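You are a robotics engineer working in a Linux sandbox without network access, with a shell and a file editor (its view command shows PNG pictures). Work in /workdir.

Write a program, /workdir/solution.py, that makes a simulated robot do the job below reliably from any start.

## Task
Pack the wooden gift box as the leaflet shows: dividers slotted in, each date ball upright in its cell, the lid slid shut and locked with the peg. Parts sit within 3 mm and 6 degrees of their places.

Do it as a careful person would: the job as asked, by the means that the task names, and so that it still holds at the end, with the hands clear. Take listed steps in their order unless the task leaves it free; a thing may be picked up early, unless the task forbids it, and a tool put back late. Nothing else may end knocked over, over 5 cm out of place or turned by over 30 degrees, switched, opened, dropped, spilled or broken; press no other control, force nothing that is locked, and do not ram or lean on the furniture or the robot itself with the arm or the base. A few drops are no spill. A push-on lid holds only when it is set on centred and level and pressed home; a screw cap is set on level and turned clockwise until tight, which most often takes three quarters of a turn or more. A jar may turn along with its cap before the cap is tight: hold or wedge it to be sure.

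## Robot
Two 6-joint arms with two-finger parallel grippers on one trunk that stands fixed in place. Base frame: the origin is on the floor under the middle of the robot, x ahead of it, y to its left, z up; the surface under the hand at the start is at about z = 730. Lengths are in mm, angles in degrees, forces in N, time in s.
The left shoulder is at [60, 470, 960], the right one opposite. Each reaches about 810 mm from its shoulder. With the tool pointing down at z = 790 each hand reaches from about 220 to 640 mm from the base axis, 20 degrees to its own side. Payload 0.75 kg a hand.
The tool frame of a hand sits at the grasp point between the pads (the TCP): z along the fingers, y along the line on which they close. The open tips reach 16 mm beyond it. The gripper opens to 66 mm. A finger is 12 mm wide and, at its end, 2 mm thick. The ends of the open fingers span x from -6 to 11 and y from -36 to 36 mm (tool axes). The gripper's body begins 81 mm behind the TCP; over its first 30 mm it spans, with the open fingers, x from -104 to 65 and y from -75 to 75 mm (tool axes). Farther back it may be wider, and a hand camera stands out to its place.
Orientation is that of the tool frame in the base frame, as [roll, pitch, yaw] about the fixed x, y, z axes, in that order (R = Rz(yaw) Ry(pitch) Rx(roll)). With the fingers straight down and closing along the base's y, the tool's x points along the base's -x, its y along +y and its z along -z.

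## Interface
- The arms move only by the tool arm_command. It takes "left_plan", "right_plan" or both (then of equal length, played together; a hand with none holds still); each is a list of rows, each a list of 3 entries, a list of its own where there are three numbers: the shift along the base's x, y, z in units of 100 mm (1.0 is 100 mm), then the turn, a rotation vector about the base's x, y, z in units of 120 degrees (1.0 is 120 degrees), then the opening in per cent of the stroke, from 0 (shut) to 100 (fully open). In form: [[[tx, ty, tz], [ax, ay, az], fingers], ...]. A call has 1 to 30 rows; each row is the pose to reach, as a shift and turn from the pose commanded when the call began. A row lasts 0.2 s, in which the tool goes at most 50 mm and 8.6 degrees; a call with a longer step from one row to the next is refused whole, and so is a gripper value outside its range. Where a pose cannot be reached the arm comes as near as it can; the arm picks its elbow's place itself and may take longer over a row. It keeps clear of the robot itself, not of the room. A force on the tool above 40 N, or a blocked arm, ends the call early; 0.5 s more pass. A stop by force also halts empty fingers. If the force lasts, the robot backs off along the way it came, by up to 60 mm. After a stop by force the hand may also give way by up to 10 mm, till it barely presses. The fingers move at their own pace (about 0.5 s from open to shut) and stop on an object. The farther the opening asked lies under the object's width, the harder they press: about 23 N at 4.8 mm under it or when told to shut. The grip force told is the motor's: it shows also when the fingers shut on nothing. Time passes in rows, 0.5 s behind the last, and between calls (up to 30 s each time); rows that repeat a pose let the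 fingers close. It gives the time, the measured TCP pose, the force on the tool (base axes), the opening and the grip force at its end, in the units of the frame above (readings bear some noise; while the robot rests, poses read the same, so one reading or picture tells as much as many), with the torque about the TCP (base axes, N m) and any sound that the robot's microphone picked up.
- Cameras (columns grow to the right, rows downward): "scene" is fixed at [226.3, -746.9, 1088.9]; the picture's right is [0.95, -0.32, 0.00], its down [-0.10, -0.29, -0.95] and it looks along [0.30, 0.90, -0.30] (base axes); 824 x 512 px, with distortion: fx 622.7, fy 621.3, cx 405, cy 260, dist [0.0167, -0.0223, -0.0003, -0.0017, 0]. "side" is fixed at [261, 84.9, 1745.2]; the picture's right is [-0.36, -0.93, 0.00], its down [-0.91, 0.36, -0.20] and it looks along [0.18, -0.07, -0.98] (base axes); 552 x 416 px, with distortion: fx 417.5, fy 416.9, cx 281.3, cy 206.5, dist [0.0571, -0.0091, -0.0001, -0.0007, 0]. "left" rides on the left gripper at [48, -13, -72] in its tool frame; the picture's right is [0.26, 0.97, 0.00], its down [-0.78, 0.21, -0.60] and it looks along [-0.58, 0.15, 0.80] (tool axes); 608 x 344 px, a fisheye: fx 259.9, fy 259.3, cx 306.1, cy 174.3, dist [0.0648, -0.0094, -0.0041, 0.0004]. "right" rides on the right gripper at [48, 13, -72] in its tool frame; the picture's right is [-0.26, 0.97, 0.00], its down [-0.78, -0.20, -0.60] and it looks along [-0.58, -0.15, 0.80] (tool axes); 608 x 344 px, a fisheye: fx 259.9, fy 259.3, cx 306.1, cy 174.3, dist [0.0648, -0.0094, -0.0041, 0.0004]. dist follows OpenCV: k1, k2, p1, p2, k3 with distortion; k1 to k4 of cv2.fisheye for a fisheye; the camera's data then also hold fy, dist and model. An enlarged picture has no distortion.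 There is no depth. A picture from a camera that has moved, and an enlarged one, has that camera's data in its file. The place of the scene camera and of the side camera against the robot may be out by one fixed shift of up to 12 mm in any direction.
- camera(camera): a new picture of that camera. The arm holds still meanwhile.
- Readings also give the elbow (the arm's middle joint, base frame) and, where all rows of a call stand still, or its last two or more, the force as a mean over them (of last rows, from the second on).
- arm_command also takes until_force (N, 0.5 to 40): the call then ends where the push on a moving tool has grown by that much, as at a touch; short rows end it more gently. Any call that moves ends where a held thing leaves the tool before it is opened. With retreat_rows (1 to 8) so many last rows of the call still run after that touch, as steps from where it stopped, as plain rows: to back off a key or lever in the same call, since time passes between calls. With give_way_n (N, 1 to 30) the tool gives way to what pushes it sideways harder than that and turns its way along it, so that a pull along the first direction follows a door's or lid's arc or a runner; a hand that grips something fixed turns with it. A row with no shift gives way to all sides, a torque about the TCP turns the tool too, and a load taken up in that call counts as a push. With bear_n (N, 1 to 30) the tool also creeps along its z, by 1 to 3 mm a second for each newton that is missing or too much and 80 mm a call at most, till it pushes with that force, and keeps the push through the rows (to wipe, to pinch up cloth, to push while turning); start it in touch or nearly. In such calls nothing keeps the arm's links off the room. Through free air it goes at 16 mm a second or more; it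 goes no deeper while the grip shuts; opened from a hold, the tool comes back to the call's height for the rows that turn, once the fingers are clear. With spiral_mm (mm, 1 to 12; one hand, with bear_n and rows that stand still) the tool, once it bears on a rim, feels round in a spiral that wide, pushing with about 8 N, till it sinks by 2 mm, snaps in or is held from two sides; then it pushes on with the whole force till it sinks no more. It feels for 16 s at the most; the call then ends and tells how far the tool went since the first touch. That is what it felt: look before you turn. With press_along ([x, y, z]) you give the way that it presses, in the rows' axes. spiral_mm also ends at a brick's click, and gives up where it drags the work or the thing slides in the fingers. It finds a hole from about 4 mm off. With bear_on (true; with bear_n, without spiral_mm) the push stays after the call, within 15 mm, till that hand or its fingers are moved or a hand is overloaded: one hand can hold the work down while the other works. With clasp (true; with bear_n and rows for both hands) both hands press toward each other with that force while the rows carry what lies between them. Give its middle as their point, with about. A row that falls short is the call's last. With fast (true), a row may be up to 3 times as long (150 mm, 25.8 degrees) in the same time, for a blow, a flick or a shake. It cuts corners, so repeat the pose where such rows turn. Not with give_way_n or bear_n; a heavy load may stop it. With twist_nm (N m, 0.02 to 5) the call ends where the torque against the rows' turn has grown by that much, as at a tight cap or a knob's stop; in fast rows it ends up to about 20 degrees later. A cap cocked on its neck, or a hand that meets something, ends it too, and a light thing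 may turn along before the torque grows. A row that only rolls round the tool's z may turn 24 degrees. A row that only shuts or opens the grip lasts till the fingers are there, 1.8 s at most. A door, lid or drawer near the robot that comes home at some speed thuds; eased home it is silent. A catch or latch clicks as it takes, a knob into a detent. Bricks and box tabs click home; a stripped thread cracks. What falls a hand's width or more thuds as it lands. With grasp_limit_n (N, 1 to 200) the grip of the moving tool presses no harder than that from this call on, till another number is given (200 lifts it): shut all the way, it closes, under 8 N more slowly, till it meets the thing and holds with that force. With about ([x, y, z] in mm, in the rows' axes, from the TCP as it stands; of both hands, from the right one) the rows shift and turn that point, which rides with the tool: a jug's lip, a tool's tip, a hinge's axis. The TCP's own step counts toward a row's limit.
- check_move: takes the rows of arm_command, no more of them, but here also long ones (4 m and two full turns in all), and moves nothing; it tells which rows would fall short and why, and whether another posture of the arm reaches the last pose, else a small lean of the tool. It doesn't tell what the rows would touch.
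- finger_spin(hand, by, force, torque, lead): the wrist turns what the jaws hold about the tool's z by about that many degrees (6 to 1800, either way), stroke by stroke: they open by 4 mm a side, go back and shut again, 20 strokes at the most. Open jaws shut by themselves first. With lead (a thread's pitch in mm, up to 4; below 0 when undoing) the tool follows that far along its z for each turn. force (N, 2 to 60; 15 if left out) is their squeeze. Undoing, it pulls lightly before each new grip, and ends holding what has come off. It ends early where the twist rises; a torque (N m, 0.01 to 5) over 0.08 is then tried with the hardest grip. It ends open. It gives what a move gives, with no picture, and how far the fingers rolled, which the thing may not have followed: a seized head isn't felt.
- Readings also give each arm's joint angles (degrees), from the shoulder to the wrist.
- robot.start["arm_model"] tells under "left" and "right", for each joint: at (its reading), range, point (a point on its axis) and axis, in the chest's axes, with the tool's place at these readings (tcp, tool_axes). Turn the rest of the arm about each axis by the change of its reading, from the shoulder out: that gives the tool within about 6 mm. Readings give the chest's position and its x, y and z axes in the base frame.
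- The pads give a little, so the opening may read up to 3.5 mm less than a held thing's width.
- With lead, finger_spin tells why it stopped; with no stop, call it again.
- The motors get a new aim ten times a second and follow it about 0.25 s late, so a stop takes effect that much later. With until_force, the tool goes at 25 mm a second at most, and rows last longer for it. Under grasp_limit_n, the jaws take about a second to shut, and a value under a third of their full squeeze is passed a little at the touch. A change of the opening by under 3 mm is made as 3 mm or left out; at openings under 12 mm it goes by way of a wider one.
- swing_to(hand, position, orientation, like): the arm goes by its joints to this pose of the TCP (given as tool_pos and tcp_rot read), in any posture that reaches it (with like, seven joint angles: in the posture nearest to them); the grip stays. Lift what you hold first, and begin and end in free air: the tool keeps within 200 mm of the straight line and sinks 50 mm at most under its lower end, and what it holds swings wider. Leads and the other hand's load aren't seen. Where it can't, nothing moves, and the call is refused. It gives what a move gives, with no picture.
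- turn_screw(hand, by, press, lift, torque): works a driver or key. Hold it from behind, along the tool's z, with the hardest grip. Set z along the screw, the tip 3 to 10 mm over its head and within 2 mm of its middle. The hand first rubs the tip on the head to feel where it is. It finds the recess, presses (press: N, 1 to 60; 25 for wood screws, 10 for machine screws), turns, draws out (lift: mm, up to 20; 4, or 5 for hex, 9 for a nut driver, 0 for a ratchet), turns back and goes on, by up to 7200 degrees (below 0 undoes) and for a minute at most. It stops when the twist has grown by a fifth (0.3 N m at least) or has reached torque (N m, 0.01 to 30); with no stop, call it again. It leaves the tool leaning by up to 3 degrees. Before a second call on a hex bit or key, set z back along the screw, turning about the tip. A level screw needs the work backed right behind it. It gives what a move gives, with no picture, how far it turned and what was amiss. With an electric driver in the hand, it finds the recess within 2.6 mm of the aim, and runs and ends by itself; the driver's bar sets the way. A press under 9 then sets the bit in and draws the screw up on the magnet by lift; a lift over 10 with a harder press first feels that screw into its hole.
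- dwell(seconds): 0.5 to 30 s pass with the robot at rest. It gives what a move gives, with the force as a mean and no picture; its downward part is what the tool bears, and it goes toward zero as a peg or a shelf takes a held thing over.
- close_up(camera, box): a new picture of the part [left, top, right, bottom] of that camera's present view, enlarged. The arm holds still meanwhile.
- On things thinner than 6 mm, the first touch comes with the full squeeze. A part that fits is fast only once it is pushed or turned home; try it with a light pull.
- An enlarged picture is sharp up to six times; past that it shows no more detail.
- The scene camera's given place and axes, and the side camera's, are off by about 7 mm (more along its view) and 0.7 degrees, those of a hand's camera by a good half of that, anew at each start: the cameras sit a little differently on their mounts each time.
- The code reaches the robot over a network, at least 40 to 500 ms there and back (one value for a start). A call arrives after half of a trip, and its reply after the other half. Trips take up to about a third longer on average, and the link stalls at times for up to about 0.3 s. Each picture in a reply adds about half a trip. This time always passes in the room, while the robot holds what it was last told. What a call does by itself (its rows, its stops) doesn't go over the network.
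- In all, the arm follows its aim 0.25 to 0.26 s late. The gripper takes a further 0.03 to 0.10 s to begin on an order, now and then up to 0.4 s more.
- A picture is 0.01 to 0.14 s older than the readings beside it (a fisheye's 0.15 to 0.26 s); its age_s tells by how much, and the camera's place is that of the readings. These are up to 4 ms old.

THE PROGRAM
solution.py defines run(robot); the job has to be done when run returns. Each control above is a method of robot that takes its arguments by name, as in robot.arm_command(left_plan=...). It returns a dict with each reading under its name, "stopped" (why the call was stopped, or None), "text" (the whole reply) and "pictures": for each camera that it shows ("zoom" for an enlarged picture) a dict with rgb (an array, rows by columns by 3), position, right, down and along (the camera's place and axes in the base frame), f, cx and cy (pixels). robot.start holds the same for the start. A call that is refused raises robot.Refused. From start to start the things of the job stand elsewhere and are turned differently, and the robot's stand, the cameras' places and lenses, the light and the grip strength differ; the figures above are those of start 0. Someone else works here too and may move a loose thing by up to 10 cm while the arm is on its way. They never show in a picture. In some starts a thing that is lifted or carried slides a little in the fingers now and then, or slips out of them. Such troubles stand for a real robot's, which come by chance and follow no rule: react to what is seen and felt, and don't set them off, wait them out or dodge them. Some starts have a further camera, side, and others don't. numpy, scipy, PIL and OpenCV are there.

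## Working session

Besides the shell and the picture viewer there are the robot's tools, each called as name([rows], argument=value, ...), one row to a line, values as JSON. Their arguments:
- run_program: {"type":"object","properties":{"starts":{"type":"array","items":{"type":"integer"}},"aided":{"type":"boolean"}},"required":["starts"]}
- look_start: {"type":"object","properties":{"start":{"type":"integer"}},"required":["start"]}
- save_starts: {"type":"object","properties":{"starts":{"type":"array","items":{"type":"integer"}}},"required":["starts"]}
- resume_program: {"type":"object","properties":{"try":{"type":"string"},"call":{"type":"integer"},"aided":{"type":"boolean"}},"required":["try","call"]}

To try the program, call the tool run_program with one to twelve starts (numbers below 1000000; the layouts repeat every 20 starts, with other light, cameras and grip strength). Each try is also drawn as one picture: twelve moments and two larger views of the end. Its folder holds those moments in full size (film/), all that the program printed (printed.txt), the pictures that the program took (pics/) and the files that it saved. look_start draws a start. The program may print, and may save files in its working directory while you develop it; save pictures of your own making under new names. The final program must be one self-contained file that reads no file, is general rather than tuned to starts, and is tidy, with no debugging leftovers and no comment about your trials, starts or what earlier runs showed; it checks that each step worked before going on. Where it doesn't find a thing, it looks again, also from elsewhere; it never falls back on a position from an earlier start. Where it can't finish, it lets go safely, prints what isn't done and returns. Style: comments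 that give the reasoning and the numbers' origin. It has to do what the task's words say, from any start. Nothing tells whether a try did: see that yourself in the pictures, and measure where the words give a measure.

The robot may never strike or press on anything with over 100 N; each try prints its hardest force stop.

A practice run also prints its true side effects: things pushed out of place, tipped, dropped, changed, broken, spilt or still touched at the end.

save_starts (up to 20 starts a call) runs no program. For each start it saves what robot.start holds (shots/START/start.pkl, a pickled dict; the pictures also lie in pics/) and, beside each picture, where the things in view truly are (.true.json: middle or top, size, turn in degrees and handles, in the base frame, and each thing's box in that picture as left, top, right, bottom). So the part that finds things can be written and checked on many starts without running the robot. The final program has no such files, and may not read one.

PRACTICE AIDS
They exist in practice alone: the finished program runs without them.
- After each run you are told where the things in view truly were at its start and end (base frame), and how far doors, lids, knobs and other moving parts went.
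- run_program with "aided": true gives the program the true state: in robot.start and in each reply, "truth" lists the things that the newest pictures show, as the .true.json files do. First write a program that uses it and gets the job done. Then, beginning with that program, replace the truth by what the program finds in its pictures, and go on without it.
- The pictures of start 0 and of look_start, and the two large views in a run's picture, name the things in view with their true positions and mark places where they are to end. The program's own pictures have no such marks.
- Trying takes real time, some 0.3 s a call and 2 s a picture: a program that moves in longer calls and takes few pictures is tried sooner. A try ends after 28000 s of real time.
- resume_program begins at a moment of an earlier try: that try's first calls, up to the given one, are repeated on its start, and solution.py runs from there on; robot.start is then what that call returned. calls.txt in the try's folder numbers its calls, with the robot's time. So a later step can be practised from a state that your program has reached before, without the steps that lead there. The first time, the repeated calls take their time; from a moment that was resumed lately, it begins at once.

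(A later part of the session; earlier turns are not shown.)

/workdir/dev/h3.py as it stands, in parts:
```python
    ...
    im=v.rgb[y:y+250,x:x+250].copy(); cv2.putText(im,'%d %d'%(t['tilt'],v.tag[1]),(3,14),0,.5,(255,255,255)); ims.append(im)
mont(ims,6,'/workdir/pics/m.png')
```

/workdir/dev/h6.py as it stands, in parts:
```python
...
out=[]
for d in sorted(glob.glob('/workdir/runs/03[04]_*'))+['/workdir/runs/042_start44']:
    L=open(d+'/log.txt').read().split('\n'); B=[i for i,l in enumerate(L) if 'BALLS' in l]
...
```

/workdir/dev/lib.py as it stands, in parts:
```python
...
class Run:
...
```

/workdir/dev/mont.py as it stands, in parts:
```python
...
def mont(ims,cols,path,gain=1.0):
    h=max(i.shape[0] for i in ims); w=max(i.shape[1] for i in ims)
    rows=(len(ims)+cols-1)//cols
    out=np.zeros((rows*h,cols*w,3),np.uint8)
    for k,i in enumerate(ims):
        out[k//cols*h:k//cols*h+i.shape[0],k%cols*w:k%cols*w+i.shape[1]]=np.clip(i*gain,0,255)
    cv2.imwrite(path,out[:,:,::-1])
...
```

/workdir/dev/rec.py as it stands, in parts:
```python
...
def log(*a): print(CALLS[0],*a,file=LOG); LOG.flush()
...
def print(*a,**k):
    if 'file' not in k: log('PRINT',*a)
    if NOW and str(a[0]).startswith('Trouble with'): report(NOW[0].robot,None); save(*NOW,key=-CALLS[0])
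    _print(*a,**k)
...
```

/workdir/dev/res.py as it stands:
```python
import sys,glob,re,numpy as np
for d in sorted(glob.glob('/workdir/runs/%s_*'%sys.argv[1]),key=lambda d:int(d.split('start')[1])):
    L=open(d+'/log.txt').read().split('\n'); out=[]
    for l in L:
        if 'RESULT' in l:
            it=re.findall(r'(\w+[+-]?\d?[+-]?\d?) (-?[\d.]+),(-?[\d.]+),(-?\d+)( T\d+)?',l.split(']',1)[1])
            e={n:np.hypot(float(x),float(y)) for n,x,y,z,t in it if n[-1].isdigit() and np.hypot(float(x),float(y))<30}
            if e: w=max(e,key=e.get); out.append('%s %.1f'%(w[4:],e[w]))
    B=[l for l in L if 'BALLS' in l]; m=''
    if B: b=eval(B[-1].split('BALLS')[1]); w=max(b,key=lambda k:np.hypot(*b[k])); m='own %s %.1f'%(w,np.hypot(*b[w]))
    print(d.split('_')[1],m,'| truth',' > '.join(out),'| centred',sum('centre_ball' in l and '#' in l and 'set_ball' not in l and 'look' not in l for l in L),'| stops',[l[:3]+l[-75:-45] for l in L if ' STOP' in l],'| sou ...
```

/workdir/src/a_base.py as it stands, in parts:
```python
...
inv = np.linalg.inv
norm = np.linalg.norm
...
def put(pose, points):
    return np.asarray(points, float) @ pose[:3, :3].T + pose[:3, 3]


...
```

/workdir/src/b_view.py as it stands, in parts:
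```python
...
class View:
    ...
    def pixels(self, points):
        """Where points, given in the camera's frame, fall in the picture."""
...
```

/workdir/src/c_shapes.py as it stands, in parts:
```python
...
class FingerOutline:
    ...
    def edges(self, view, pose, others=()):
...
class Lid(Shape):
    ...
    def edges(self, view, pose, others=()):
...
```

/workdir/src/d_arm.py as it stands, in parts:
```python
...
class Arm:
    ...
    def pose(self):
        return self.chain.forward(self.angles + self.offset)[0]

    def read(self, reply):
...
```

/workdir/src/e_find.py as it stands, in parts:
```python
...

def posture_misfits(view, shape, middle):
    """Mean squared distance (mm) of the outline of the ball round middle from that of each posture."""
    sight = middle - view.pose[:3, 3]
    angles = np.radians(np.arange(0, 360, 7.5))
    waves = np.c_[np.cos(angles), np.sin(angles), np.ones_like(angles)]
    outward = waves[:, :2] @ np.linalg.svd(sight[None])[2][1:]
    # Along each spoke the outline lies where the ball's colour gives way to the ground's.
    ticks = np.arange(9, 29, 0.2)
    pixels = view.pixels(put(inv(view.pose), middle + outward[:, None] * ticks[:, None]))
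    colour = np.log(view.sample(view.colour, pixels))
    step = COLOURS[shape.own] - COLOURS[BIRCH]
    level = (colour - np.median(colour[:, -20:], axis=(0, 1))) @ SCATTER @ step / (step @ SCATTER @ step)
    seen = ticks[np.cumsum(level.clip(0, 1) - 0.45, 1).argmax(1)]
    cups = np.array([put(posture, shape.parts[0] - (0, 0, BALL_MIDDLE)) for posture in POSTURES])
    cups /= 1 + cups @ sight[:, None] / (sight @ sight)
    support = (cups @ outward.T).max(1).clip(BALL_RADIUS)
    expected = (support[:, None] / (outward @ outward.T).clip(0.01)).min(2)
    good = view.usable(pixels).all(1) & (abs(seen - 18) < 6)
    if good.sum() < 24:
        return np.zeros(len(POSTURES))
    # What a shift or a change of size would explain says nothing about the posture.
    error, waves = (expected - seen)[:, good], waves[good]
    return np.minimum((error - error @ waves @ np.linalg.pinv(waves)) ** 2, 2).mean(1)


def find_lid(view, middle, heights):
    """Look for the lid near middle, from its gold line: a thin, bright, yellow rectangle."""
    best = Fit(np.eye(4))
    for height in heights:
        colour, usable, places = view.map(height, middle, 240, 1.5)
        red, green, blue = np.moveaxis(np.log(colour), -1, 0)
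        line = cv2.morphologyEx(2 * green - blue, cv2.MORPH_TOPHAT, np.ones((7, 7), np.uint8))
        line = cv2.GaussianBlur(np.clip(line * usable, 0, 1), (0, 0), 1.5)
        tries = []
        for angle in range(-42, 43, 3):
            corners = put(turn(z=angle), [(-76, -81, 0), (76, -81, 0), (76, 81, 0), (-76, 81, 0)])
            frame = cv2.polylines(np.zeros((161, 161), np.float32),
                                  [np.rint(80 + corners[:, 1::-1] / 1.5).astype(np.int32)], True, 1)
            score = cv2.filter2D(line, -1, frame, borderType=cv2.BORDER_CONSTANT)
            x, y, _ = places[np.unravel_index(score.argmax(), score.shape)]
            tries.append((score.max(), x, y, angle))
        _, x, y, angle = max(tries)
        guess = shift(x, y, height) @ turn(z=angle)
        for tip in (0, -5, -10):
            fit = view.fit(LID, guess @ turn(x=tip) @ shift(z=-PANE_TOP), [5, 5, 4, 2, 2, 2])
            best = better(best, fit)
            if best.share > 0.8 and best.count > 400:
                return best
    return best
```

run_program(starts=[53,54,55,56,57,58,59,60,61,62,63,64], aided=true)

```text
start 53: the program ran to its end; ended at 1068 s after 588 calls; force stops 0; side effects: none; picture: runs/043_start53/film.png
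truly, at the start (base frame, mm): wooden gift box middle [519.0, 34.0, 757.0], turned -99.0 degrees; long divider middle [408.0, 298.0, 752.0], turned -92.0 degrees; short divider middle [344.0, 300.0, 752.0], turned -92.0 degrees; long divider middle [440.0, 297.0, 752.0], turned -92.0 degrees; short divider middle [376.0, 299.0, 752.0], turned -92.0 degrees; coconut date ball middle [447.0, -157.0, 756.0], turned -86.0 degrees; coconut date ball middle [452.0, -227.0, 756.0], turned -86.0 degrees; coconut date ball middle [458.0, -297.0, 756.0], turned -86.0 degrees; pistachio date ball middle [522.0, -152.0, 756.0], turned -86.0 degrees; pistachio date ball middle [527.0, -221.0, 756.0], turned -86.0 degrees; pistachio date ball middle [533.0, -291.0, 756.0], turned -86.0 degrees; cocoa date ball middle [596.0, -146.0, 756.0], turned -86.0 degrees; cocoa date ball middle [602.0, -216.0, 756.0], turned -86.0 degrees; cocoa date ball middle [607.0, -285.0, 756.0], turned -86.0 degrees; sliding window lid middle [559.0, 295.0, 757.0], turned -92.0 degrees; brass peg middle [394.0, -317.0, 760.0], turned -86.0 degrees
truly, at the end (base frame, mm): wooden gift box middle [383.0, 29.0, 757.0], turned -90.0 degrees; long divider middle [356.0, 26.0, 748.0], turned -90.0 degrees; short divider middle [383.0, 55.0, 748.0], turned 0.0 degrees; long divider middle [409.0, 26.0, 748.0], turned -90.0 degrees; short divider middle [383.0, -4.0, 748.0], turned 0.0 degrees; coconut date ball middle [331.0, -31.0, 752.0], turned -85.0 degrees; coconut date ball middle [436.0, 87.0, 752.0], turned -87.0 degrees; coconut date ball middle [382.0, 27.0, 752.0], turned -112.0 degrees; pistachio date ball middle [436.0, 26.0, 752.0], turned -129.0 degrees; pistachio date ball middle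 [383.0, -34.0, 752.0], turned -23.0 degrees; pistachio date ball middle [328.0, 84.0, 752.0], turned -96.0 degrees; cocoa date ball middle [384.0, 85.0, 752.0], turned -77.0 degrees; cocoa date ball middle [330.0, 25.0, 752.0], turned -109.0 degrees; cocoa date ball middle [437.0, -32.0, 752.0], turned -105.0 degrees; sliding window lid middle [383.0, 32.0, 783.0], turned -90.0 degrees; brass peg middle [329.0, 124.0, 784.0], turned -85.0 degrees

start 54: the program ran to its end; ended at 941 s after 638 calls; force stops 0; side effects: none; picture: runs/043_start54/film.png
truly, at the start (base frame, mm): wooden gift box middle [522.0, 66.0, 757.0], turned -80.0 degrees; long divider middle [408.0, 326.0, 752.0], turned -91.0 degrees; short divider middle [344.0, 327.0, 752.0], turned -91.0 degrees; long divider middle [440.0, 326.0, 752.0], turned -91.0 degrees; short divider middle [376.0, 326.0, 752.0], turned -91.0 degrees; coconut date ball middle [439.0, -135.0, 756.0], turned -93.0 degrees; coconut date ball middle [435.0, -205.0, 756.0], turned -93.0 degrees; coconut date ball middle [432.0, -275.0, 756.0], turned -93.0 degrees; pistachio date ball middle [514.0, -139.0, 756.0], turned -93.0 degrees; pistachio date ball middle [510.0, -209.0, 756.0], turned -93.0 degrees; pistachio date ball middle [507.0, -279.0, 756.0], turned -93.0 degrees; cocoa date ball middle [589.0, -143.0, 756.0], turned -93.0 degrees; cocoa date ball middle [585.0, -213.0, 756.0], turned -93.0 degrees; cocoa date ball middle [581.0, -283.0, 756.0], turned -93.0 degrees; sliding window lid middle [559.0, 325.0, 757.0], turned -91.0 degrees; brass peg middle [366.0, -286.0, 760.0], turned -93.0 degrees
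truly, at the end (base frame, mm): wooden gift box middle [373.0, 28.0, 757.0], turned -89.0 degrees; long divider middle [399.0, 26.0, 748.0], turned -89.0 degrees; short divider middle [374.0, -4.0, 748.0], turned 1.0 degrees; long divider middle [347.0, 25.0, 748.0], turned -89.0 degrees; short divider middle [372.0, 55.0, 748.0], turned 1.0 degrees; coconut date ball middle [322.0, -35.0, 752.0], turned -93.0 degrees; coconut date ball middle [373.0, 25.0, 752.0], turned -127.0 degrees; coconut date ball middle [424.0, 87.0, 752.0], turned -85.0 degrees; pistachio date ball middle [426.0, 27.0, 752.0], turned -137.0 degrees; pistachio date ball middle [374.0, -34.0, 752.0], turned -31.0 degrees; pistachio date ball middle [319.0, 83.0, 752.0], turned -94.0 degrees; cocoa date ball middle [372.0, 85.0, 752.0], turned -83.0 degrees; cocoa date ball middle [321.0, 25.0, 752.0], turned -117.0 degrees; cocoa date ball middle [429.0, -33.0, 752.0], turned -151.0 degrees; sliding window lid middle [373.0, 31.0, 783.0], turned -88.0 degrees; brass peg middle [317.0, 122.0, 784.0], turned -99.0 degrees

start 55: the program ran to its end; ended at 934 s after 582 calls; force stops 0; side effects: none; picture: runs/043_start55/film.png
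truly, at the start (base frame, mm): wooden gift box middle [539.0, 28.0, 757.0], turned -100.0 degrees; long divider middle [404.0, 315.0, 752.0], turned -87.0 degrees; short divider middle [340.0, 313.0, 752.0], turned -87.0 degrees; long divider middle [436.0, 317.0, 752.0], turned -87.0 degrees; short divider middle [372.0, 314.0, 752.0], turned -87.0 degrees; coconut date ball middle [426.0, -152.0, 756.0], turned -90.0 degrees; coconut date ball middle [426.0, -222.0, 756.0], turned -90.0 degrees; coconut date ball middle [426.0, -292.0, 756.0], turned -90.0 degrees; pistachio date ball middle [501.0, -153.0, 756.0], turned -90.0 degrees; pistachio date ball middle [501.0, -223.0, 756.0], turned -90.0 degrees; pistachio date ball middle [501.0, -293.0, 756.0], turned -90.0 degrees; cocoa date ball middle [576.0, -153.0, 756.0], turned -90.0 degrees; cocoa date ball middle [576.0, -223.0, 756.0], turned -90.0 degrees; cocoa date ball middle [576.0, -293.0, 756.0], turned -90.0 degrees; sliding window lid middle [555.0, 322.0, 757.0], turned -87.0 degrees; brass peg middle [361.0, -307.0, 760.0], turned -90.0 degrees
truly, at the end (base frame, mm): wooden gift box middle [380.0, 17.0, 757.0], turned -87.0 degrees; long divider middle [407.0, 16.0, 748.0], turned -87.0 degrees; short divider middle [381.0, -15.0, 748.0], turned 3.0 degrees; long divider middle [353.0, 13.0, 748.0], turned -87.0 degrees; short divider middle [379.0, 44.0, 748.0], turned 3.0 degrees; coconut date ball middle [329.0, -47.0, 752.0], turned -91.0 degrees; coconut date ball middle [381.0, 15.0, 752.0], turned -123.0 degrees; coconut date ball middle [431.0, 76.0, 752.0], turned -104.0 degrees; pistachio date ball middle [435.0, 17.0, 752.0], turned -137.0 degrees; pistachio date ball middle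 [325.0, 71.0, 752.0], turned -98.0 degrees; pistachio date ball middle [382.0, -44.0, 752.0], turned -29.0 degrees; cocoa date ball middle [378.0, 73.0, 752.0], turned -81.0 degrees; cocoa date ball middle [326.0, 12.0, 752.0], turned -114.0 degrees; cocoa date ball middle [436.0, -42.0, 752.0], turned -107.0 degrees; sliding window lid middle [380.0, 20.0, 783.0], turned -87.0 degrees; brass peg middle [322.0, 109.0, 784.0], turned -119.0 degrees

start 56: the program ran to its end; ended at 1065 s after 602 calls; force stops 0; side effects: none; picture: runs/043_start56/film.png
truly, at the start (base frame, mm): wooden gift box middle [509.0, 62.0, 757.0], turned -96.0 degrees; long divider middle [412.0, 311.0, 752.0], turned -88.0 degrees; short divider middle [348.0, 308.0, 752.0], turned -88.0 degrees; long divider middle [444.0, 312.0, 752.0], turned -88.0 degrees; short divider middle [380.0, 309.0, 752.0], turned -88.0 degrees; coconut date ball middle [436.0, -146.0, 756.0], turned -92.0 degrees; coconut date ball middle [433.0, -216.0, 756.0], turned -92.0 degrees; coconut date ball middle [431.0, -286.0, 756.0], turned -92.0 degrees; pistachio date ball middle [511.0, -148.0, 756.0], turned -92.0 degrees; pistachio date ball middle [508.0, -218.0, 756.0], turned -92.0 degrees; pistachio date ball middle [506.0, -288.0, 756.0], turned -92.0 degrees; cocoa date ball middle [586.0, -151.0, 756.0], turned -92.0 degrees; cocoa date ball middle [583.0, -221.0, 756.0], turned -92.0 degrees; cocoa date ball middle [581.0, -291.0, 756.0], turned -92.0 degrees; sliding window lid middle [563.0, 318.0, 757.0], turned -88.0 degrees; brass peg middle [365.0, -298.0, 760.0], turned -92.0 degrees
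truly, at the end (base frame, mm): wooden gift box middle [382.0, 25.0, 757.0], turned -89.0 degrees; long divider middle [356.0, 22.0, 748.0], turned -89.0 degrees; short divider middle [383.0, -7.0, 748.0], turned 1.0 degrees; long divider middle [409.0, 23.0, 748.0], turned -89.0 degrees; short divider middle [382.0, 52.0, 748.0], turned 1.0 degrees; coconut date ball middle [329.0, -38.0, 752.0], turned -94.0 degrees; coconut date ball middle [383.0, 22.0, 752.0], turned -125.0 degrees; coconut date ball middle [436.0, 83.0, 752.0], turned -111.0 degrees; pistachio date ball middle [437.0, 23.0, 752.0], turned -137.0 degrees; pistachio date ball middle [383.0, -36.0, 752.0], turned -31.0 degrees; pistachio date ball middle [329.0, 82.0, 752.0], turned -94.0 degrees; cocoa date ball middle [382.0, 82.0, 752.0], turned -93.0 degrees; cocoa date ball middle [330.0, 21.0, 752.0], turned -117.0 degrees; cocoa date ball middle [436.0, -37.0, 752.0], turned -149.0 degrees; sliding window lid middle [382.0, 28.0, 783.0], turned -89.0 degrees; brass peg middle [328.0, 119.0, 784.0], turned -101.0 degrees

start 57: the program ran to its end; ended at 1138 s after 715 calls; force stops 0; side effects: none; picture: runs/043_start57/film.png
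truly, at the start (base frame, mm): wooden gift box middle [497.0, 79.0, 757.0], turned -91.0 degrees; long divider middle [403.0, 326.0, 752.0], turned -90.0 degrees; short divider middle [339.0, 326.0, 752.0], turned -90.0 degrees; long divider middle [435.0, 326.0, 752.0], turned -90.0 degrees; short divider middle [371.0, 326.0, 752.0], turned -90.0 degrees; coconut date ball middle [426.0, -156.0, 756.0], turned -91.0 degrees; coconut date ball middle [425.0, -226.0, 756.0], turned -91.0 degrees; coconut date ball middle [424.0, -296.0, 756.0], turned -91.0 degrees; pistachio date ball middle [501.0, -157.0, 756.0], turned -91.0 degrees; pistachio date ball middle [500.0, -227.0, 756.0], turned -91.0 degrees; pistachio date ball middle [499.0, -297.0, 756.0], turned -91.0 degrees; cocoa date ball middle [576.0, -158.0, 756.0], turned -91.0 degrees; cocoa date ball middle [575.0, -228.0, 756.0], turned -91.0 degrees; cocoa date ball middle [574.0, -298.0, 756.0], turned -91.0 degrees; sliding window lid middle [554.0, 326.0, 757.0], turned -90.0 degrees; brass peg middle [359.0, -310.0, 760.0], turned -91.0 degrees
truly, at the end (base frame, mm): wooden gift box middle [381.0, 27.0, 757.0], turned -88.0 degrees; long divider middle [355.0, 24.0, 748.0], turned -88.0 degrees; short divider middle [380.0, 54.0, 748.0], turned 2.0 degrees; long divider middle [407.0, 26.0, 748.0], turned -88.0 degrees; short divider middle [382.0, -5.0, 748.0], turned 2.0 degrees; coconut date ball middle [331.0, -36.0, 752.0], turned -91.0 degrees; coconut date ball middle [382.0, 25.0, 752.0], turned -123.0 degrees; coconut date ball middle [433.0, 85.0, 752.0], turned -106.0 degrees; pistachio date ball middle [434.0, 26.0, 752.0], turned -133.0 degrees; pistachio date ball middle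 [384.0, -34.0, 752.0], turned -28.0 degrees; pistachio date ball middle [326.0, 81.0, 752.0], turned -91.0 degrees; cocoa date ball middle [380.0, 84.0, 752.0], turned -85.0 degrees; cocoa date ball middle [329.0, 23.0, 752.0], turned -114.0 degrees; cocoa date ball middle [437.0, -33.0, 752.0], turned -104.0 degrees; sliding window lid middle [381.0, 30.0, 783.0], turned -88.0 degrees; brass peg middle [325.0, 121.0, 784.0], turned -100.0 degrees

start 58: the program ran to its end; ended at 868 s after 594 calls; force stops 0; side effects: none; picture: runs/043_start58/film.png
truly, at the start (base frame, mm): wooden gift box middle [533.0, 18.0, 757.0], turned -92.0 degrees; long divider middle [414.0, 270.0, 752.0], turned -86.0 degrees; short divider middle [350.0, 266.0, 752.0], turned -86.0 degrees; long divider middle [446.0, 272.0, 752.0], turned -86.0 degrees; short divider middle [382.0, 268.0, 752.0], turned -86.0 degrees; coconut date ball middle [445.0, -149.0, 756.0], turned -91.0 degrees; coconut date ball middle [444.0, -219.0, 756.0], turned -91.0 degrees; coconut date ball middle [443.0, -289.0, 756.0], turned -91.0 degrees; pistachio date ball middle [520.0, -150.0, 756.0], turned -91.0 degrees; pistachio date ball middle [519.0, -220.0, 756.0], turned -91.0 degrees; pistachio date ball middle [518.0, -290.0, 756.0], turned -91.0 degrees; cocoa date ball middle [595.0, -151.0, 756.0], turned -91.0 degrees; cocoa date ball middle [594.0, -221.0, 756.0], turned -91.0 degrees; cocoa date ball middle [593.0, -291.0, 756.0], turned -91.0 degrees; sliding window lid middle [565.0, 280.0, 757.0], turned -86.0 degrees; brass peg middle [377.0, -303.0, 760.0], turned -91.0 degrees
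truly, at the end (base frame, mm): wooden gift box middle [378.0, 32.0, 757.0], turned -88.0 degrees; long divider middle [404.0, 31.0, 748.0], turned -88.0 degrees; short divider middle [379.0, 0.0, 748.0], turned 2.0 degrees; long divider middle [352.0, 29.0, 748.0], turned -88.0 degrees; short divider middle [377.0, 59.0, 748.0], turned 2.0 degrees; coconut date ball middle [378.0, 29.0, 752.0], turned -129.0 degrees; coconut date ball middle [327.0, -30.0, 752.0], turned -88.0 degrees; coconut date ball middle [430.0, 92.0, 752.0], turned -106.0 degrees; pistachio date ball middle [432.0, 32.0, 752.0], turned -134.0 degrees; pistachio date ball middle [381.0, -29.0, 752.0], turned -28.0 degrees; pistachio date ball middle [324.0, 87.0, 752.0], turned -101.0 degrees; cocoa date ball middle [377.0, 89.0, 752.0], turned -81.0 degrees; cocoa date ball middle [324.0, 28.0, 752.0], turned -114.0 degrees; cocoa date ball middle [434.0, -27.0, 752.0], turned -107.0 degrees; sliding window lid middle [378.0, 35.0, 783.0], turned -88.0 degrees; brass peg middle [322.0, 125.0, 784.0], turned -95.0 degrees

start 59: the program ran to its end; ended at 929 s after 650 calls; force stops 0; side effects: none; picture: runs/043_start59/film.png
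truly, at the start (base frame, mm): wooden gift box middle [520.0, 31.0, 757.0], turned -90.0 degrees; long divider middle [401.0, 272.0, 752.0], turned -87.0 degrees; short divider middle [337.0, 268.0, 752.0], turned -87.0 degrees; long divider middle [433.0, 274.0, 752.0], turned -87.0 degrees; short divider middle [369.0, 270.0, 752.0], turned -87.0 degrees; coconut date ball middle [447.0, -136.0, 756.0], turned -96.0 degrees; coconut date ball middle [441.0, -205.0, 756.0], turned -96.0 degrees; coconut date ball middle [434.0, -275.0, 756.0], turned -96.0 degrees; pistachio date ball middle [522.0, -143.0, 756.0], turned -96.0 degrees; pistachio date ball middle [515.0, -213.0, 756.0], turned -96.0 degrees; pistachio date ball middle [508.0, -282.0, 756.0], turned -96.0 degrees; cocoa date ball middle [597.0, -150.0, 756.0], turned -96.0 degrees; cocoa date ball middle [590.0, -220.0, 756.0], turned -96.0 degrees; cocoa date ball middle [583.0, -290.0, 756.0], turned -96.0 degrees; sliding window lid middle [552.0, 281.0, 757.0], turned -87.0 degrees; brass peg middle [367.0, -283.0, 760.0], turned -96.0 degrees
truly, at the end (base frame, mm): wooden gift box middle [377.0, 25.0, 757.0], turned -88.0 degrees; long divider middle [350.0, 22.0, 748.0], turned -88.0 degrees; short divider middle [378.0, -7.0, 748.0], turned 2.0 degrees; long divider middle [403.0, 24.0, 748.0], turned -88.0 degrees; short divider middle [376.0, 53.0, 748.0], turned 2.0 degrees; coconut date ball middle [327.0, -37.0, 752.0], turned -94.0 degrees; coconut date ball middle [377.0, 23.0, 752.0], turned -130.0 degrees; coconut date ball middle [429.0, 84.0, 752.0], turned -112.0 degrees; pistachio date ball middle [431.0, 24.0, 752.0], turned -130.0 degrees; pistachio date ball middle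 [378.0, -36.0, 752.0], turned -33.0 degrees; pistachio date ball middle [322.0, 79.0, 752.0], turned -102.0 degrees; cocoa date ball middle [376.0, 82.0, 752.0], turned -86.0 degrees; cocoa date ball middle [325.0, 21.0, 752.0], turned -120.0 degrees; cocoa date ball middle [432.0, -34.0, 752.0], turned -153.0 degrees; sliding window lid middle [376.0, 28.0, 783.0], turned -88.0 degrees; brass peg middle [320.0, 119.0, 784.0], turned -99.0 degrees

start 60: the program ran to its end; ended at 1043 s after 712 calls; force stops 0; side effects: none; picture: runs/043_start60/film.png
truly, at the start (base frame, mm): wooden gift box middle [487.0, 41.0, 757.0], turned -94.0 degrees; long divider middle [408.0, 293.0, 752.0], turned -85.0 degrees; short divider middle [344.0, 287.0, 752.0], turned -85.0 degrees; long divider middle [440.0, 296.0, 752.0], turned -85.0 degrees; short divider middle [376.0, 290.0, 752.0], turned -85.0 degrees; coconut date ball middle [420.0, -154.0, 756.0], turned -88.0 degrees; coconut date ball middle [423.0, -224.0, 756.0], turned -88.0 degrees; coconut date ball middle [425.0, -294.0, 756.0], turned -88.0 degrees; pistachio date ball middle [495.0, -151.0, 756.0], turned -88.0 degrees; pistachio date ball middle [498.0, -221.0, 756.0], turned -88.0 degrees; pistachio date ball middle [500.0, -291.0, 756.0], turned -88.0 degrees; cocoa date ball middle [570.0, -148.0, 756.0], turned -88.0 degrees; cocoa date ball middle [573.0, -218.0, 756.0], turned -88.0 degrees; cocoa date ball middle [575.0, -288.0, 756.0], turned -88.0 degrees; sliding window lid middle [558.0, 307.0, 757.0], turned -85.0 degrees; brass peg middle [361.0, -311.0, 760.0], turned -88.0 degrees
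truly, at the end (base frame, mm): wooden gift box middle [377.0, 26.0, 757.0], turned -90.0 degrees; long divider middle [404.0, 24.0, 748.0], turned -90.0 degrees; short divider middle [378.0, 54.0, 748.0], turned 0.0 degrees; long divider middle [351.0, 24.0, 748.0], turned -90.0 degrees; short divider middle [378.0, -6.0, 748.0], turned 0.0 degrees; coconut date ball middle [378.0, 24.0, 752.0], turned -129.0 degrees; coconut date ball middle [325.0, -35.0, 752.0], turned -86.0 degrees; coconut date ball middle [431.0, 85.0, 752.0], turned -102.0 degrees; pistachio date ball middle [431.0, 25.0, 752.0], turned -134.0 degrees; pistachio date ball middle [378.0, -35.0, 752.0], turned -26.0 degrees; pistachio date ball middle [324.0, 83.0, 752.0], turned -98.0 degrees; cocoa date ball middle [378.0, 83.0, 752.0], turned -81.0 degrees; cocoa date ball middle [324.0, 23.0, 752.0], turned -112.0 degrees; cocoa date ball middle [431.0, -35.0, 752.0], turned -147.0 degrees; sliding window lid middle [377.0, 30.0, 783.0], turned -90.0 degrees; brass peg middle [324.0, 121.0, 784.0], turned -94.0 degrees
Trouble with a coconut ball: the coconut ball isn't seen where it should be.

start 61: the program ran to its end; ended at 1121 s after 666 calls; force stops 0; side effects: none; picture: runs/043_start61/film.png
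truly, at the start (base frame, mm): wooden gift box middle [535.0, 36.0, 757.0], turned -88.0 degrees; long divider middle [397.0, 274.0, 752.0], turned -89.0 degrees; short divider middle [333.0, 273.0, 752.0], turned -89.0 degrees; long divider middle [429.0, 274.0, 752.0], turned -89.0 degrees; short divider middle [365.0, 273.0, 752.0], turned -89.0 degrees; coconut date ball middle [443.0, -145.0, 756.0], turned -88.0 degrees; coconut date ball middle [445.0, -215.0, 756.0], turned -88.0 degrees; coconut date ball middle [447.0, -285.0, 756.0], turned -88.0 degrees; pistachio date ball middle [518.0, -143.0, 756.0], turned -88.0 degrees; pistachio date ball middle [520.0, -213.0, 756.0], turned -88.0 degrees; pistachio date ball middle [522.0, -283.0, 756.0], turned -88.0 degrees; cocoa date ball middle [593.0, -141.0, 756.0], turned -88.0 degrees; cocoa date ball middle [595.0, -211.0, 756.0], turned -88.0 degrees; cocoa date ball middle [597.0, -281.0, 756.0], turned -88.0 degrees; sliding window lid middle [548.0, 276.0, 757.0], turned -89.0 degrees; brass peg middle [382.0, -302.0, 760.0], turned -88.0 degrees
truly, at the end (base frame, mm): wooden gift box middle [378.0, 23.0, 757.0], turned -88.0 degrees; long divider middle [352.0, 20.0, 748.0], turned -88.0 degrees; short divider middle [377.0, 51.0, 748.0], turned 2.0 degrees; long divider middle [404.0, 22.0, 748.0], turned -88.0 degrees; short divider middle [379.0, -8.0, 748.0], turned 2.0 degrees; coconut date ball middle [327.0, -40.0, 752.0], turned -88.0 degrees; coconut date ball middle [379.0, 20.0, 752.0], turned -121.0 degrees; coconut date ball middle [430.0, 82.0, 752.0], turned -103.0 degrees; pistachio date ball middle [431.0, 23.0, 752.0], turned -125.0 degrees; pistachio date ball middle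 [380.0, -40.0, 752.0], turned -25.0 degrees; pistachio date ball middle [322.0, 78.0, 752.0], turned -89.0 degrees; cocoa date ball middle [376.0, 80.0, 752.0], turned -90.0 degrees; cocoa date ball middle [325.0, 18.0, 752.0], turned -112.0 degrees; cocoa date ball middle [433.0, -36.0, 752.0], turned -144.0 degrees; sliding window lid middle [378.0, 26.0, 783.0], turned -88.0 degrees; brass peg middle [321.0, 117.0, 784.0], turned -98.0 degrees

start 62: the program ran to its end; ended at 972 s after 594 calls; force stops 0; side effects: none; picture: runs/043_start62/film.png
truly, at the start (base frame, mm): wooden gift box middle [505.0, 56.0, 757.0], turned -91.0 degrees; long divider middle [403.0, 330.0, 752.0], turned -93.0 degrees; short divider middle [339.0, 333.0, 752.0], turned -93.0 degrees; long divider middle [435.0, 328.0, 752.0], turned -93.0 degrees; short divider middle [371.0, 331.0, 752.0], turned -93.0 degrees; coconut date ball middle [448.0, -138.0, 756.0], turned -92.0 degrees; coconut date ball middle [446.0, -208.0, 756.0], turned -92.0 degrees; coconut date ball middle [443.0, -278.0, 756.0], turned -92.0 degrees; pistachio date ball middle [523.0, -141.0, 756.0], turned -92.0 degrees; pistachio date ball middle [520.0, -211.0, 756.0], turned -92.0 degrees; pistachio date ball middle [518.0, -281.0, 756.0], turned -92.0 degrees; cocoa date ball middle [598.0, -144.0, 756.0], turned -92.0 degrees; cocoa date ball middle [595.0, -214.0, 756.0], turned -92.0 degrees; cocoa date ball middle [593.0, -284.0, 756.0], turned -92.0 degrees; sliding window lid middle [554.0, 322.0, 757.0], turned -93.0 degrees; brass peg middle [377.0, -291.0, 760.0], turned -92.0 degrees
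truly, at the end (base frame, mm): wooden gift box middle [385.0, 23.0, 757.0], turned -89.0 degrees; long divider middle [411.0, 21.0, 748.0], turned -89.0 degrees; short divider middle [385.0, -9.0, 748.0], turned 1.0 degrees; long divider middle [358.0, 20.0, 748.0], turned -89.0 degrees; short divider middle [384.0, 50.0, 748.0], turned 1.0 degrees; coconut date ball middle [333.0, -38.0, 752.0], turned -94.0 degrees; coconut date ball middle [385.0, 21.0, 752.0], turned -126.0 degrees; coconut date ball middle [438.0, 80.0, 752.0], turned -109.0 degrees; pistachio date ball middle [437.0, 23.0, 752.0], turned -136.0 degrees; pistachio date ball middle [385.0, -39.0, 752.0], turned -31.0 degrees; pistachio date ball middle [331.0, 79.0, 752.0], turned -114.0 degrees; cocoa date ball middle [384.0, 80.0, 752.0], turned -93.0 degrees; cocoa date ball middle [439.0, -37.0, 752.0], turned -117.0 degrees; cocoa date ball middle [331.0, 20.0, 752.0], turned -115.0 degrees; sliding window lid middle [384.0, 26.0, 783.0], turned -89.0 degrees; brass peg middle [330.0, 118.0, 784.0], turned -98.0 degrees

start 63: the program ran to its end; ended at 977 s after 634 calls; force stops 0; side effects: none; picture: runs/043_start63/film.png
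truly, at the start (base frame, mm): wooden gift box middle [479.0, 50.0, 757.0], turned -89.0 degrees; long divider middle [419.0, 290.0, 752.0], turned -90.0 degrees; short divider middle [355.0, 290.0, 752.0], turned -90.0 degrees; long divider middle [451.0, 290.0, 752.0], turned -90.0 degrees; short divider middle [387.0, 290.0, 752.0], turned -90.0 degrees; coconut date ball middle [448.0, -135.0, 756.0], turned -90.0 degrees; coconut date ball middle [448.0, -205.0, 756.0], turned -90.0 degrees; coconut date ball middle [448.0, -275.0, 756.0], turned -90.0 degrees; pistachio date ball middle [523.0, -135.0, 756.0], turned -90.0 degrees; pistachio date ball middle [523.0, -205.0, 756.0], turned -90.0 degrees; pistachio date ball middle [523.0, -275.0, 756.0], turned -90.0 degrees; cocoa date ball middle [598.0, -135.0, 756.0], turned -90.0 degrees; cocoa date ball middle [598.0, -205.0, 756.0], turned -90.0 degrees; cocoa date ball middle [598.0, -275.0, 756.0], turned -90.0 degrees; sliding window lid middle [570.0, 291.0, 757.0], turned -90.0 degrees; brass peg middle [383.0, -290.0, 760.0], turned -90.0 degrees
truly, at the end (base frame, mm): wooden gift box middle [382.0, 31.0, 757.0], turned -89.0 degrees; long divider middle [409.0, 29.0, 748.0], turned -89.0 degrees; short divider middle [383.0, -1.0, 748.0], turned 1.0 degrees; long divider middle [356.0, 29.0, 748.0], turned -89.0 degrees; short divider middle [382.0, 58.0, 748.0], turned 1.0 degrees; coconut date ball middle [331.0, -30.0, 752.0], turned -91.0 degrees; coconut date ball middle [383.0, 28.0, 752.0], turned -126.0 degrees; coconut date ball middle [436.0, 89.0, 752.0], turned -111.0 degrees; pistachio date ball middle [436.0, 29.0, 752.0], turned -136.0 degrees; pistachio date ball middle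 [384.0, -30.0, 752.0], turned -29.0 degrees; pistachio date ball middle [329.0, 88.0, 752.0], turned -110.0 degrees; cocoa date ball middle [381.0, 89.0, 752.0], turned -81.0 degrees; cocoa date ball middle [329.0, 29.0, 752.0], turned -115.0 degrees; cocoa date ball middle [437.0, -29.0, 752.0], turned -109.0 degrees; sliding window lid middle [382.0, 34.0, 783.0], turned -89.0 degrees; brass peg middle [327.0, 126.0, 784.0], turned -100.0 degrees
Trouble with fetching the box: the box isn't seen where it should be.

start 64: the program ran to its end; ended at 930 s after 611 calls; force stops 0; side effects: none; picture: runs/043_start64/film.png
truly, at the start (base frame, mm): wooden gift box middle [535.0, 20.0, 757.0], turned -99.0 degrees; long divider middle [403.0, 321.0, 752.0], turned -95.0 degrees; short divider middle [340.0, 327.0, 752.0], turned -95.0 degrees; long divider middle [435.0, 318.0, 752.0], turned -95.0 degrees; short divider middle [371.0, 324.0, 752.0], turned -95.0 degrees; coconut date ball middle [431.0, -158.0, 756.0], turned -89.0 degrees; coconut date ball middle [432.0, -228.0, 756.0], turned -89.0 degrees; coconut date ball middle [434.0, -298.0, 756.0], turned -89.0 degrees; pistachio date ball middle [506.0, -157.0, 756.0], turned -89.0 degrees; pistachio date ball middle [507.0, -227.0, 756.0], turned -89.0 degrees; pistachio date ball middle [509.0, -297.0, 756.0], turned -89.0 degrees; cocoa date ball middle [581.0, -156.0, 756.0], turned -89.0 degrees; cocoa date ball middle [582.0, -226.0, 756.0], turned -89.0 degrees; cocoa date ball middle [584.0, -296.0, 756.0], turned -89.0 degrees; sliding window lid middle [554.0, 307.0, 757.0], turned -95.0 degrees; brass peg middle [369.0, -315.0, 760.0], turned -89.0 degrees
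truly, at the end (base frame, mm): wooden gift box middle [376.0, 27.0, 757.0], turned -87.0 degrees; long divider middle [403.0, 26.0, 748.0], turned -87.0 degrees; short divider middle [378.0, -5.0, 748.0], turned 3.0 degrees; long divider middle [350.0, 23.0, 748.0], turned -87.0 degrees; short divider middle [375.0, 55.0, 748.0], turned 3.0 degrees; coconut date ball middle [328.0, -37.0, 752.0], turned -87.0 degrees; coconut date ball middle [377.0, 25.0, 752.0], turned -119.0 degrees; coconut date ball middle [426.0, 88.0, 752.0], turned -100.0 degrees; pistachio date ball middle [431.0, 29.0, 752.0], turned -131.0 degrees; pistachio date ball middle [380.0, -34.0, 752.0], turned -24.0 degrees; pistachio date ball middle [318.0, 81.0, 752.0], turned -85.0 degrees; cocoa date ball middle [373.0, 85.0, 752.0], turned -87.0 degrees; cocoa date ball middle [323.0, 21.0, 752.0], turned -111.0 degrees; cocoa date ball middle [433.0, -31.0, 752.0], turned -143.0 degrees; sliding window lid middle [377.0, 30.0, 783.0], turned -87.0 degrees; brass peg middle [318.0, 120.0, 784.0], turned -87.0 degrees
```

```bash
cd /workdir && python3 dev/res.py 043 && grep -h RESULT runs/043_*/log.txt | grep -c " T[0-9]"; grep -h MISFIT runs/043_*/log.txt | awk '{print $2,$4,$5,$5-$4}' | sort -k4 -n | head -12; grep -h MISFIT runs/043_*/log.txt | wc -l; grep -h MISFIT runs/043_*/log.txt | awk '{print $2,$4,$5}' | sort -k2 -n | tail -8; grep -c "ASTRAY\|TEXT" runs/043_*/log.txt | tr '\n' ' '; for d in runs/043_*; do echo $d $(grep -c "move<stand_ball" $d/log.txt) $(grep "STEP" $d/log.txt | awk '{print $1}' | tr '\n' ' '); done
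```

```text
start53 own (-1, 1) 1.6 | truth -1+1 2.1 > -1+1 2.5 | centred 0 | stops [] | sounds 0
start54 own (1, -1) 1.6 | truth +0+0 1.2 > +1-1 2.0 | centred 0 | stops [] | sounds 0
start55 own (-1, -1) 1.4 | truth +0+1 1.7 > +1+0 1.9 | centred 0 | stops [] | sounds 0
start56 own (1, 1) 1.6 | truth +1-1 2.7 > +1+1 2.1 | centred 0 | stops [] | sounds 0
start57 own (0, -1) 1.3 | truth -1-1 2.2 > +0+1 1.1 | centred 0 | stops [] | sounds 0
start58 own (-1, 0) 1.1 | truth -1+0 1.3 > +1+1 1.9 | centred 0 | stops [] | sounds 0
start59 own (1, 0) 1.4 | truth -1-1 1.9 > -1-1 1.6 | centred 0 | stops [] | sounds 0
start60 own (1, 1) 1.3 | truth +1+1 2.5 > +1+1 2.7 | centred 0 | stops [] | sounds 0
start61 own (0, 0) 1.6 | truth +1+1 1.2 > +0-1 1.5 | centred 0 | stops [] | sounds 0
start62 own (1, 1) 1.2 | truth +1+0 1.6 > +1+0 1.9 | centred 0 | stops [] | sounds 0
start63 own (0, 1) 1.4 | truth +1+1 2.1 > +1+1 2.1 | centred 0 | stops [] | sounds 0
start64 own (-1, 1) 1.6 | truth -1+1 2.5 > +1+0 2.6 | centred 0 | stops [] | sounds 0
9
cocoa 0.68 0.66 -0.02
cocoa 0.0 0.0 0
coconut 0.0 0.0 0
coconut 0.0 0.0 0
pistachio 0.0 0.0 0
cocoa 0.62 0.63 0.01
cocoa 0.68 0.69 0.01
cocoa 0.68 0.69 0.01
cocoa 0.74 0.75 0.01
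cocoa 0.71 0.73 0.02
cocoa 0.62 0.66 0.04
coconut 0.33 0.41 0.08
114
cocoa 0.59 0.7
cocoa 0.62 0.63
cocoa 0.62 0.66
cocoa 0.68 0.66
cocoa 0.68 0.69
cocoa 0.68 0.69
cocoa 0.71 0.73
cocoa 0.74 0.75
runs/043_start53/log.txt:0 runs/043_start54/log.txt:0 runs/043_start55/log.txt:0 runs/043_start56/log.txt:0 runs/043_start57/log.txt:0 runs/043_start58/log.txt:0 runs/043_start59/log.txt:0 runs/043_start60/log.txt:0 runs/043_start61/log.txt:0 runs/043_start62/log.txt:0 runs/043_start63/log.txt:0 runs/043_start64/log.txt:0 runs/043_start53 0 0 20 29 76 115 153 191 192 225 263 289 325 353 394 432 464 500 508 545 558
runs/043_start54 0 0 20 29 91 151 184 236 237 280 317 346 376 416 442 471 497 528 560 595 608
runs/043_start55 0 0 20 33 66 118 150 187 188 210 243 272 304 331 361 390 420 447 489 530 543
runs/043_start56 0 0 20 29 66 100 138 178 179 214 243 275 313 341 368 400 439 479 534 560 573
runs/043_start57 0 0 20 31 79 112 170 206 207 233 260 288 318 352 386 431 473 504 606 645 660
runs/043_start58 0 0 20 29 62 106 144 180 181 205 245 278 320 342 371 406 452 486 516 542 555
runs/043_start59 0 0 20 32 66 106 169 208 209 251 298 336 378 419 447 471 503 534 582 610 623
runs/043_start60 0 0 20 31 80 118 169 213 214 246 296 330 369 406 434 467 497 543 632 659 673
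runs/043_start61 0 0 20 30 86 131 161 199 200 230 276 307 345 379 411 442 474 510 587 616 630
runs/043_start62 0 0 20 30 69 99 141 183 184 212 237 269 312 340 370 402 431 459 516 550 563
runs/043_start63 0 0 20 43 79 121 171 208 209 241 274 298 329 356 385 420 455 492 552 584 597
runs/043_start64 0 0 20 29 82 142 184 226 227 252 285 315 356 384 413 447 474 520 528 550 563
```

```bash
cd /workdir && grep -h RESULT runs/043_*/log.txt | grep -o "[a-z0-9+-]* [^|]* T[0-9]*" | head -12; cat > dev/cells.py <<'EOF'
import sys,glob,re,numpy as np,collections
np.set_printoptions(precision=1,suppress=True)
E=collections.defaultdict(list); O=collections.defaultdict(list)
for b in sys.argv[1:]:
  for d in glob.glob('/workdir/runs/%s_*'%b):
    L=open(d+'/log.txt').read().split('\n'); R=[l for l in L if 'RESULT' in l]; B=[l for l in L if 'BALLS' in l]
    if len(R)<2: continue
    own=eval(B[-1].split('BALLS')[1])
    P=[{(int(r),int(c)):np.array([float(x),float(y)]) for r,c,x,y in re.findall(r'\w{4}([+-]\d)([+-]\d) (-?[\d.]+),(-?[\d.]+),',l)} for l in R[-2:]]
    for c in own:
        if c in P[0] and c in P[1]: E[c].append(np.r_[P[0][c],P[1][c],own[c]])
for c in sorted(E):
    e=np.array(E[c]); print(c,len(e),'before',e[:,:2].mean(0),'after',e[:,2:4].mean(0),'sd',e[:,2:4].std(0),'own',e[:,4:].mean(0),'sd',e[:,4:].std(0),'truth-own sd',((e[:,:2]+e[:,2:4])/2-e[:,4:]).std(0))
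EOF
python3 dev/cells.py 043 034 030
```

```text
 short 0.0,0.0,0 T1
 short 0.0,-1.0,0 T1
 short -0.6,0.1,0 T2
 short 0.5,-0.0,0 T1
 short -0.1,-0.0,0 T2
 short -0.1,-0.0,0 T1
 short -0.5,0.0,0 T1
 short -0.6,0.0,0 T1
 short -0.6,0.1,0 T1
(-1, -1) 33 before [ 0.4 -0. ] after [0.3 0.3] sd [0.9 0.9] own [ 0.2 -0.2] sd [0.6 0.6] truth-own sd [0.5 0.5]
(-1, 0) 33 before [-0.   0.1] after [-0.1  0.3] sd [0.7 0.8] own [-0.1  0.2] sd [0.7 0.6] truth-own sd [0.3 0.5]
(-1, 1) 33 before [-0.1 -0.3] after [-0.1  0.1] sd [0.9 0.7] own [-0.4  0.4] sd [0.7 0.5] truth-own sd [0.5 0.4]
(0, -1) 33 before [ 0.2 -0.1] after [ 0.2 -0.1] sd [0.9 0.7] own [0.4 0.3] sd [0.5 0.5] truth-own sd [0.6 0.3]
(0, 0) 33 before [0.4 0.1] after [0.3 0.2] sd [0.7 0.6] own [0.1 0.1] sd [0.6 0.6] truth-own sd [0.5 0.4]
(0, 1) 33 before [0.5 0. ] after [0.6 0.2] sd [0.6 0.6] own [0.3 0.4] sd [0.6 0.5] truth-own sd [0.5 0.4]
(1, -1) 33 before [ 0.3 -0. ] after [0.2 0.1] sd [0.9 0.8] own [0.2 0.1] sd [0.7 0.6] truth-own sd [0.4 0.4]
(1, 0) 33 before [0.5 0.1] after [0.5 0.2] sd [0.8 0.9] own [ 0.1 -0.8] sd [0.5 0.6] truth-own sd [0.6 0.7]
(1, 1) 33 before [0.3 0.6] after [0.4 0.7] sd [0.8 0.9] own [0.4 0.1] sd [0.6 0.6] truth-own sd [0.4 0.5]
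```

```bash
cd /workdir && for d in runs/043_*; do grep -B4 -A1 "MISFIT cocoa ball 0.[67]\|MISFIT.* 0.0 0.0" $d/log.txt | grep "#\|MISFIT" | awk -v d=$d '{print substr(d,10),$0}' | sed 's/\[.*@//' | cut -c1-120; done | head -60
```

```text
start53 196 #183 see_ball<find coconut_ball 0.05 4  [ 449.9 -296.2  740.2]
start53 198 #184 see_ball<find coconut_ball 0.07 5  [ 459.4 -305.2  743.5]
start53 MISFIT coconut ball 0.0 0.0 0
start53 198 #185 see_ball<find coconut_ball 0.10 7  [ 461.2 -304.7  744.6]
start53 398 #305 see_ball<find cocoa_ball 0.83 68  [ 606.1 -280.1  739.5]
start53 400 #306 see_ball<find cocoa_ball 0.89 73  [ 605.8 -280.1  739.8]
start53 MISFIT cocoa ball 0.62 0.66 67
start53 400 #307 see_ball<find cocoa_ball 0.89 73  [ 605.8 -280.1  739.8]
start55 276 #237 see_ball<find pistachio_ball 0.00 0  [ 490.9 -296.3  741.2]
start55 278 #238 see_ball<find pistachio_ball 0.00 0  [ 490.9 -296.3  741.2]
start55 MISFIT pistachio ball 0.0 0.0 0
start55 278 #239 see_ball<find pistachio_ball 0.00 0  [ 490.9 -296.3  741.2]
start55 365 #285 see_ball<find cocoa_ball 0.79 65  [ 566.7 -299.2  740.7]
start55 367 #286 see_ball<find cocoa_ball 0.85 70  [ 566.2 -298.5  741. ]
start55 MISFIT cocoa ball 0.68 0.69 66
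start55 367 #287 see_ball<find cocoa_ball 0.85 70  [ 566.2 -298.5  741. ]
start58 209 #192 see_ball<find coconut_ball 0.00 0  [ 441.5 -222.3  739.2]
start58 211 #193 see_ball<find coconut_ball 0.00 0  [ 441.5 -222.3  739.2]
start58 MISFIT coconut ball 0.0 0.0 0
start58 211 #194 see_ball<find coconut_ball 0.00 0  [ 441.5 -222.3  739.2]
start58 375 #308 see_ball<find cocoa_ball 0.81 68  [ 589.6 -296.1  738.3]
start58 377 #309 see_ball<find cocoa_ball 0.92 76  [ 588.3 -295.8  740. ]
start58 MISFIT cocoa ball 0.68 0.66 66
start58 377 #310 see_ball<find cocoa_ball 0.92 76  [ 588.3 -295.8  740.1]
start59 451 #357 see_ball<find cocoa_ball 0.87 73  [ 583.7 -289.7  739.8]
start59 453 #358 see_ball<find cocoa_ball 0.87 73  [ 583.4 -289.5  740.3]
start59 MISFIT cocoa ball 0.68 0.69 66
start59 453 #359 see_ball<find cocoa_ball 0.88 74  [ 583.4 -289.5  740.3]
start60 438 #345 see_ball<find cocoa_ball 0.78 65  [ 575.3 -289.9  738.7]
start60 440 #346 see_ball<find cocoa_ball 0.88 73  [ 575.9 -289.5  738.9]
start60 MISFIT cocoa ball 0.71 0.73 66
start60 440 #347 see_ball<find cocoa_ball 0.88 73  [ 575.9 -289.5  739. ]
start62 374 #298 see_ball<find cocoa_ball 0.00 0  [ 584.8 -280.9  739.9]
start62 376 #299 see_ball<find cocoa_ball 0.00 0  [ 584.8 -280.9  739.9]
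start62 MISFIT cocoa ball 0.0 0.0 0
start62 376 #300 see_ball<find cocoa_ball 0.00 0  [ 584.8 -280.9  739.9]
start63 389 #310 see_ball<find cocoa_ball 0.92 81  [ 596.8 -271.1  738.2]
start63 391 #311 see_ball<find cocoa_ball 0.87 72  [ 595.7 -271.8  739.1]
start63 MISFIT cocoa ball 0.62 0.63 67
start63 391 #312 see_ball<find cocoa_ball 0.87 72  [ 595.6 -271.8  739.2]
start64 417 #353 see_ball<find cocoa_ball 0.84 70  [ 581.  -295.8  739. ]
start64 419 #354 see_ball<find cocoa_ball 0.87 72  [ 580.7 -295.9  739.9]
start64 MISFIT cocoa ball 0.74 0.75 68
start64 419 #355 see_ball<find cocoa_ball 0.86 71  [ 580.7 -295.9  739.9]
```

```bash
cd /workdir/dev && cat > h7.py <<'EOF'
from lib import *
import inspect
src=open('/workdir/src/e_find.py').read(); a=src.index('def posture_misfits'); b=src.index('def find_lid')
exec(src[a:b].replace('    if good.sum()','    global DBG; DBG=middle+outward*seen[:,None],good\n    if good.sum()'))
ims=[]
for run,ks in (('043_start64',(353,354)),('043_start60',(345,346)),('042_start44',(200,201))):
    R=Run(run)
    for k in ks:
        v=R[k]; mid=put(v.fitted,(0,0,17)); m=posture_misfits(v,v.shape,mid); print(run,k,m[0].round(2),m[1:].min().round(2))
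        c=v.pixels(put(inv(v.pose),mid)); r=int(36*v.focal[0]/norm(mid-v.pose[:3,3])*1.2); M=np.array([[250/r,0,250-c[0]*250/r],[0,250/r,250-c[1]*250/r]])
        im=cv2.warpAffine(v.rgb,M,(500,500))
        for p,g in zip(v.pixels(put(inv(v.pose),DBG[0])),DBG[1]): cv2.circle(im,tuple(int(x) for x in M@(*p,1)),2,(0,255,255) if g else (255,0,255),-1)
        for p in v.shape.edges(v,inv(v.pose)@v.fitted)[1]: cv2.circle(im,tuple(int(x) for x in M@(*p,1)),1,(0,0,255),-1)
        ims.append(im)
mont(ims,3,'/workdir/pics/m.png')
EOF
python3 h7.py
```

```text
043_start64 353 0.1 0.27
043_start64 354 0.64 0.38
043_start60 345 0.08 0.23
043_start60 346 0.63 0.42
042_start44 200 0.35 0.13
042_start44 201 0.41 0.3
```

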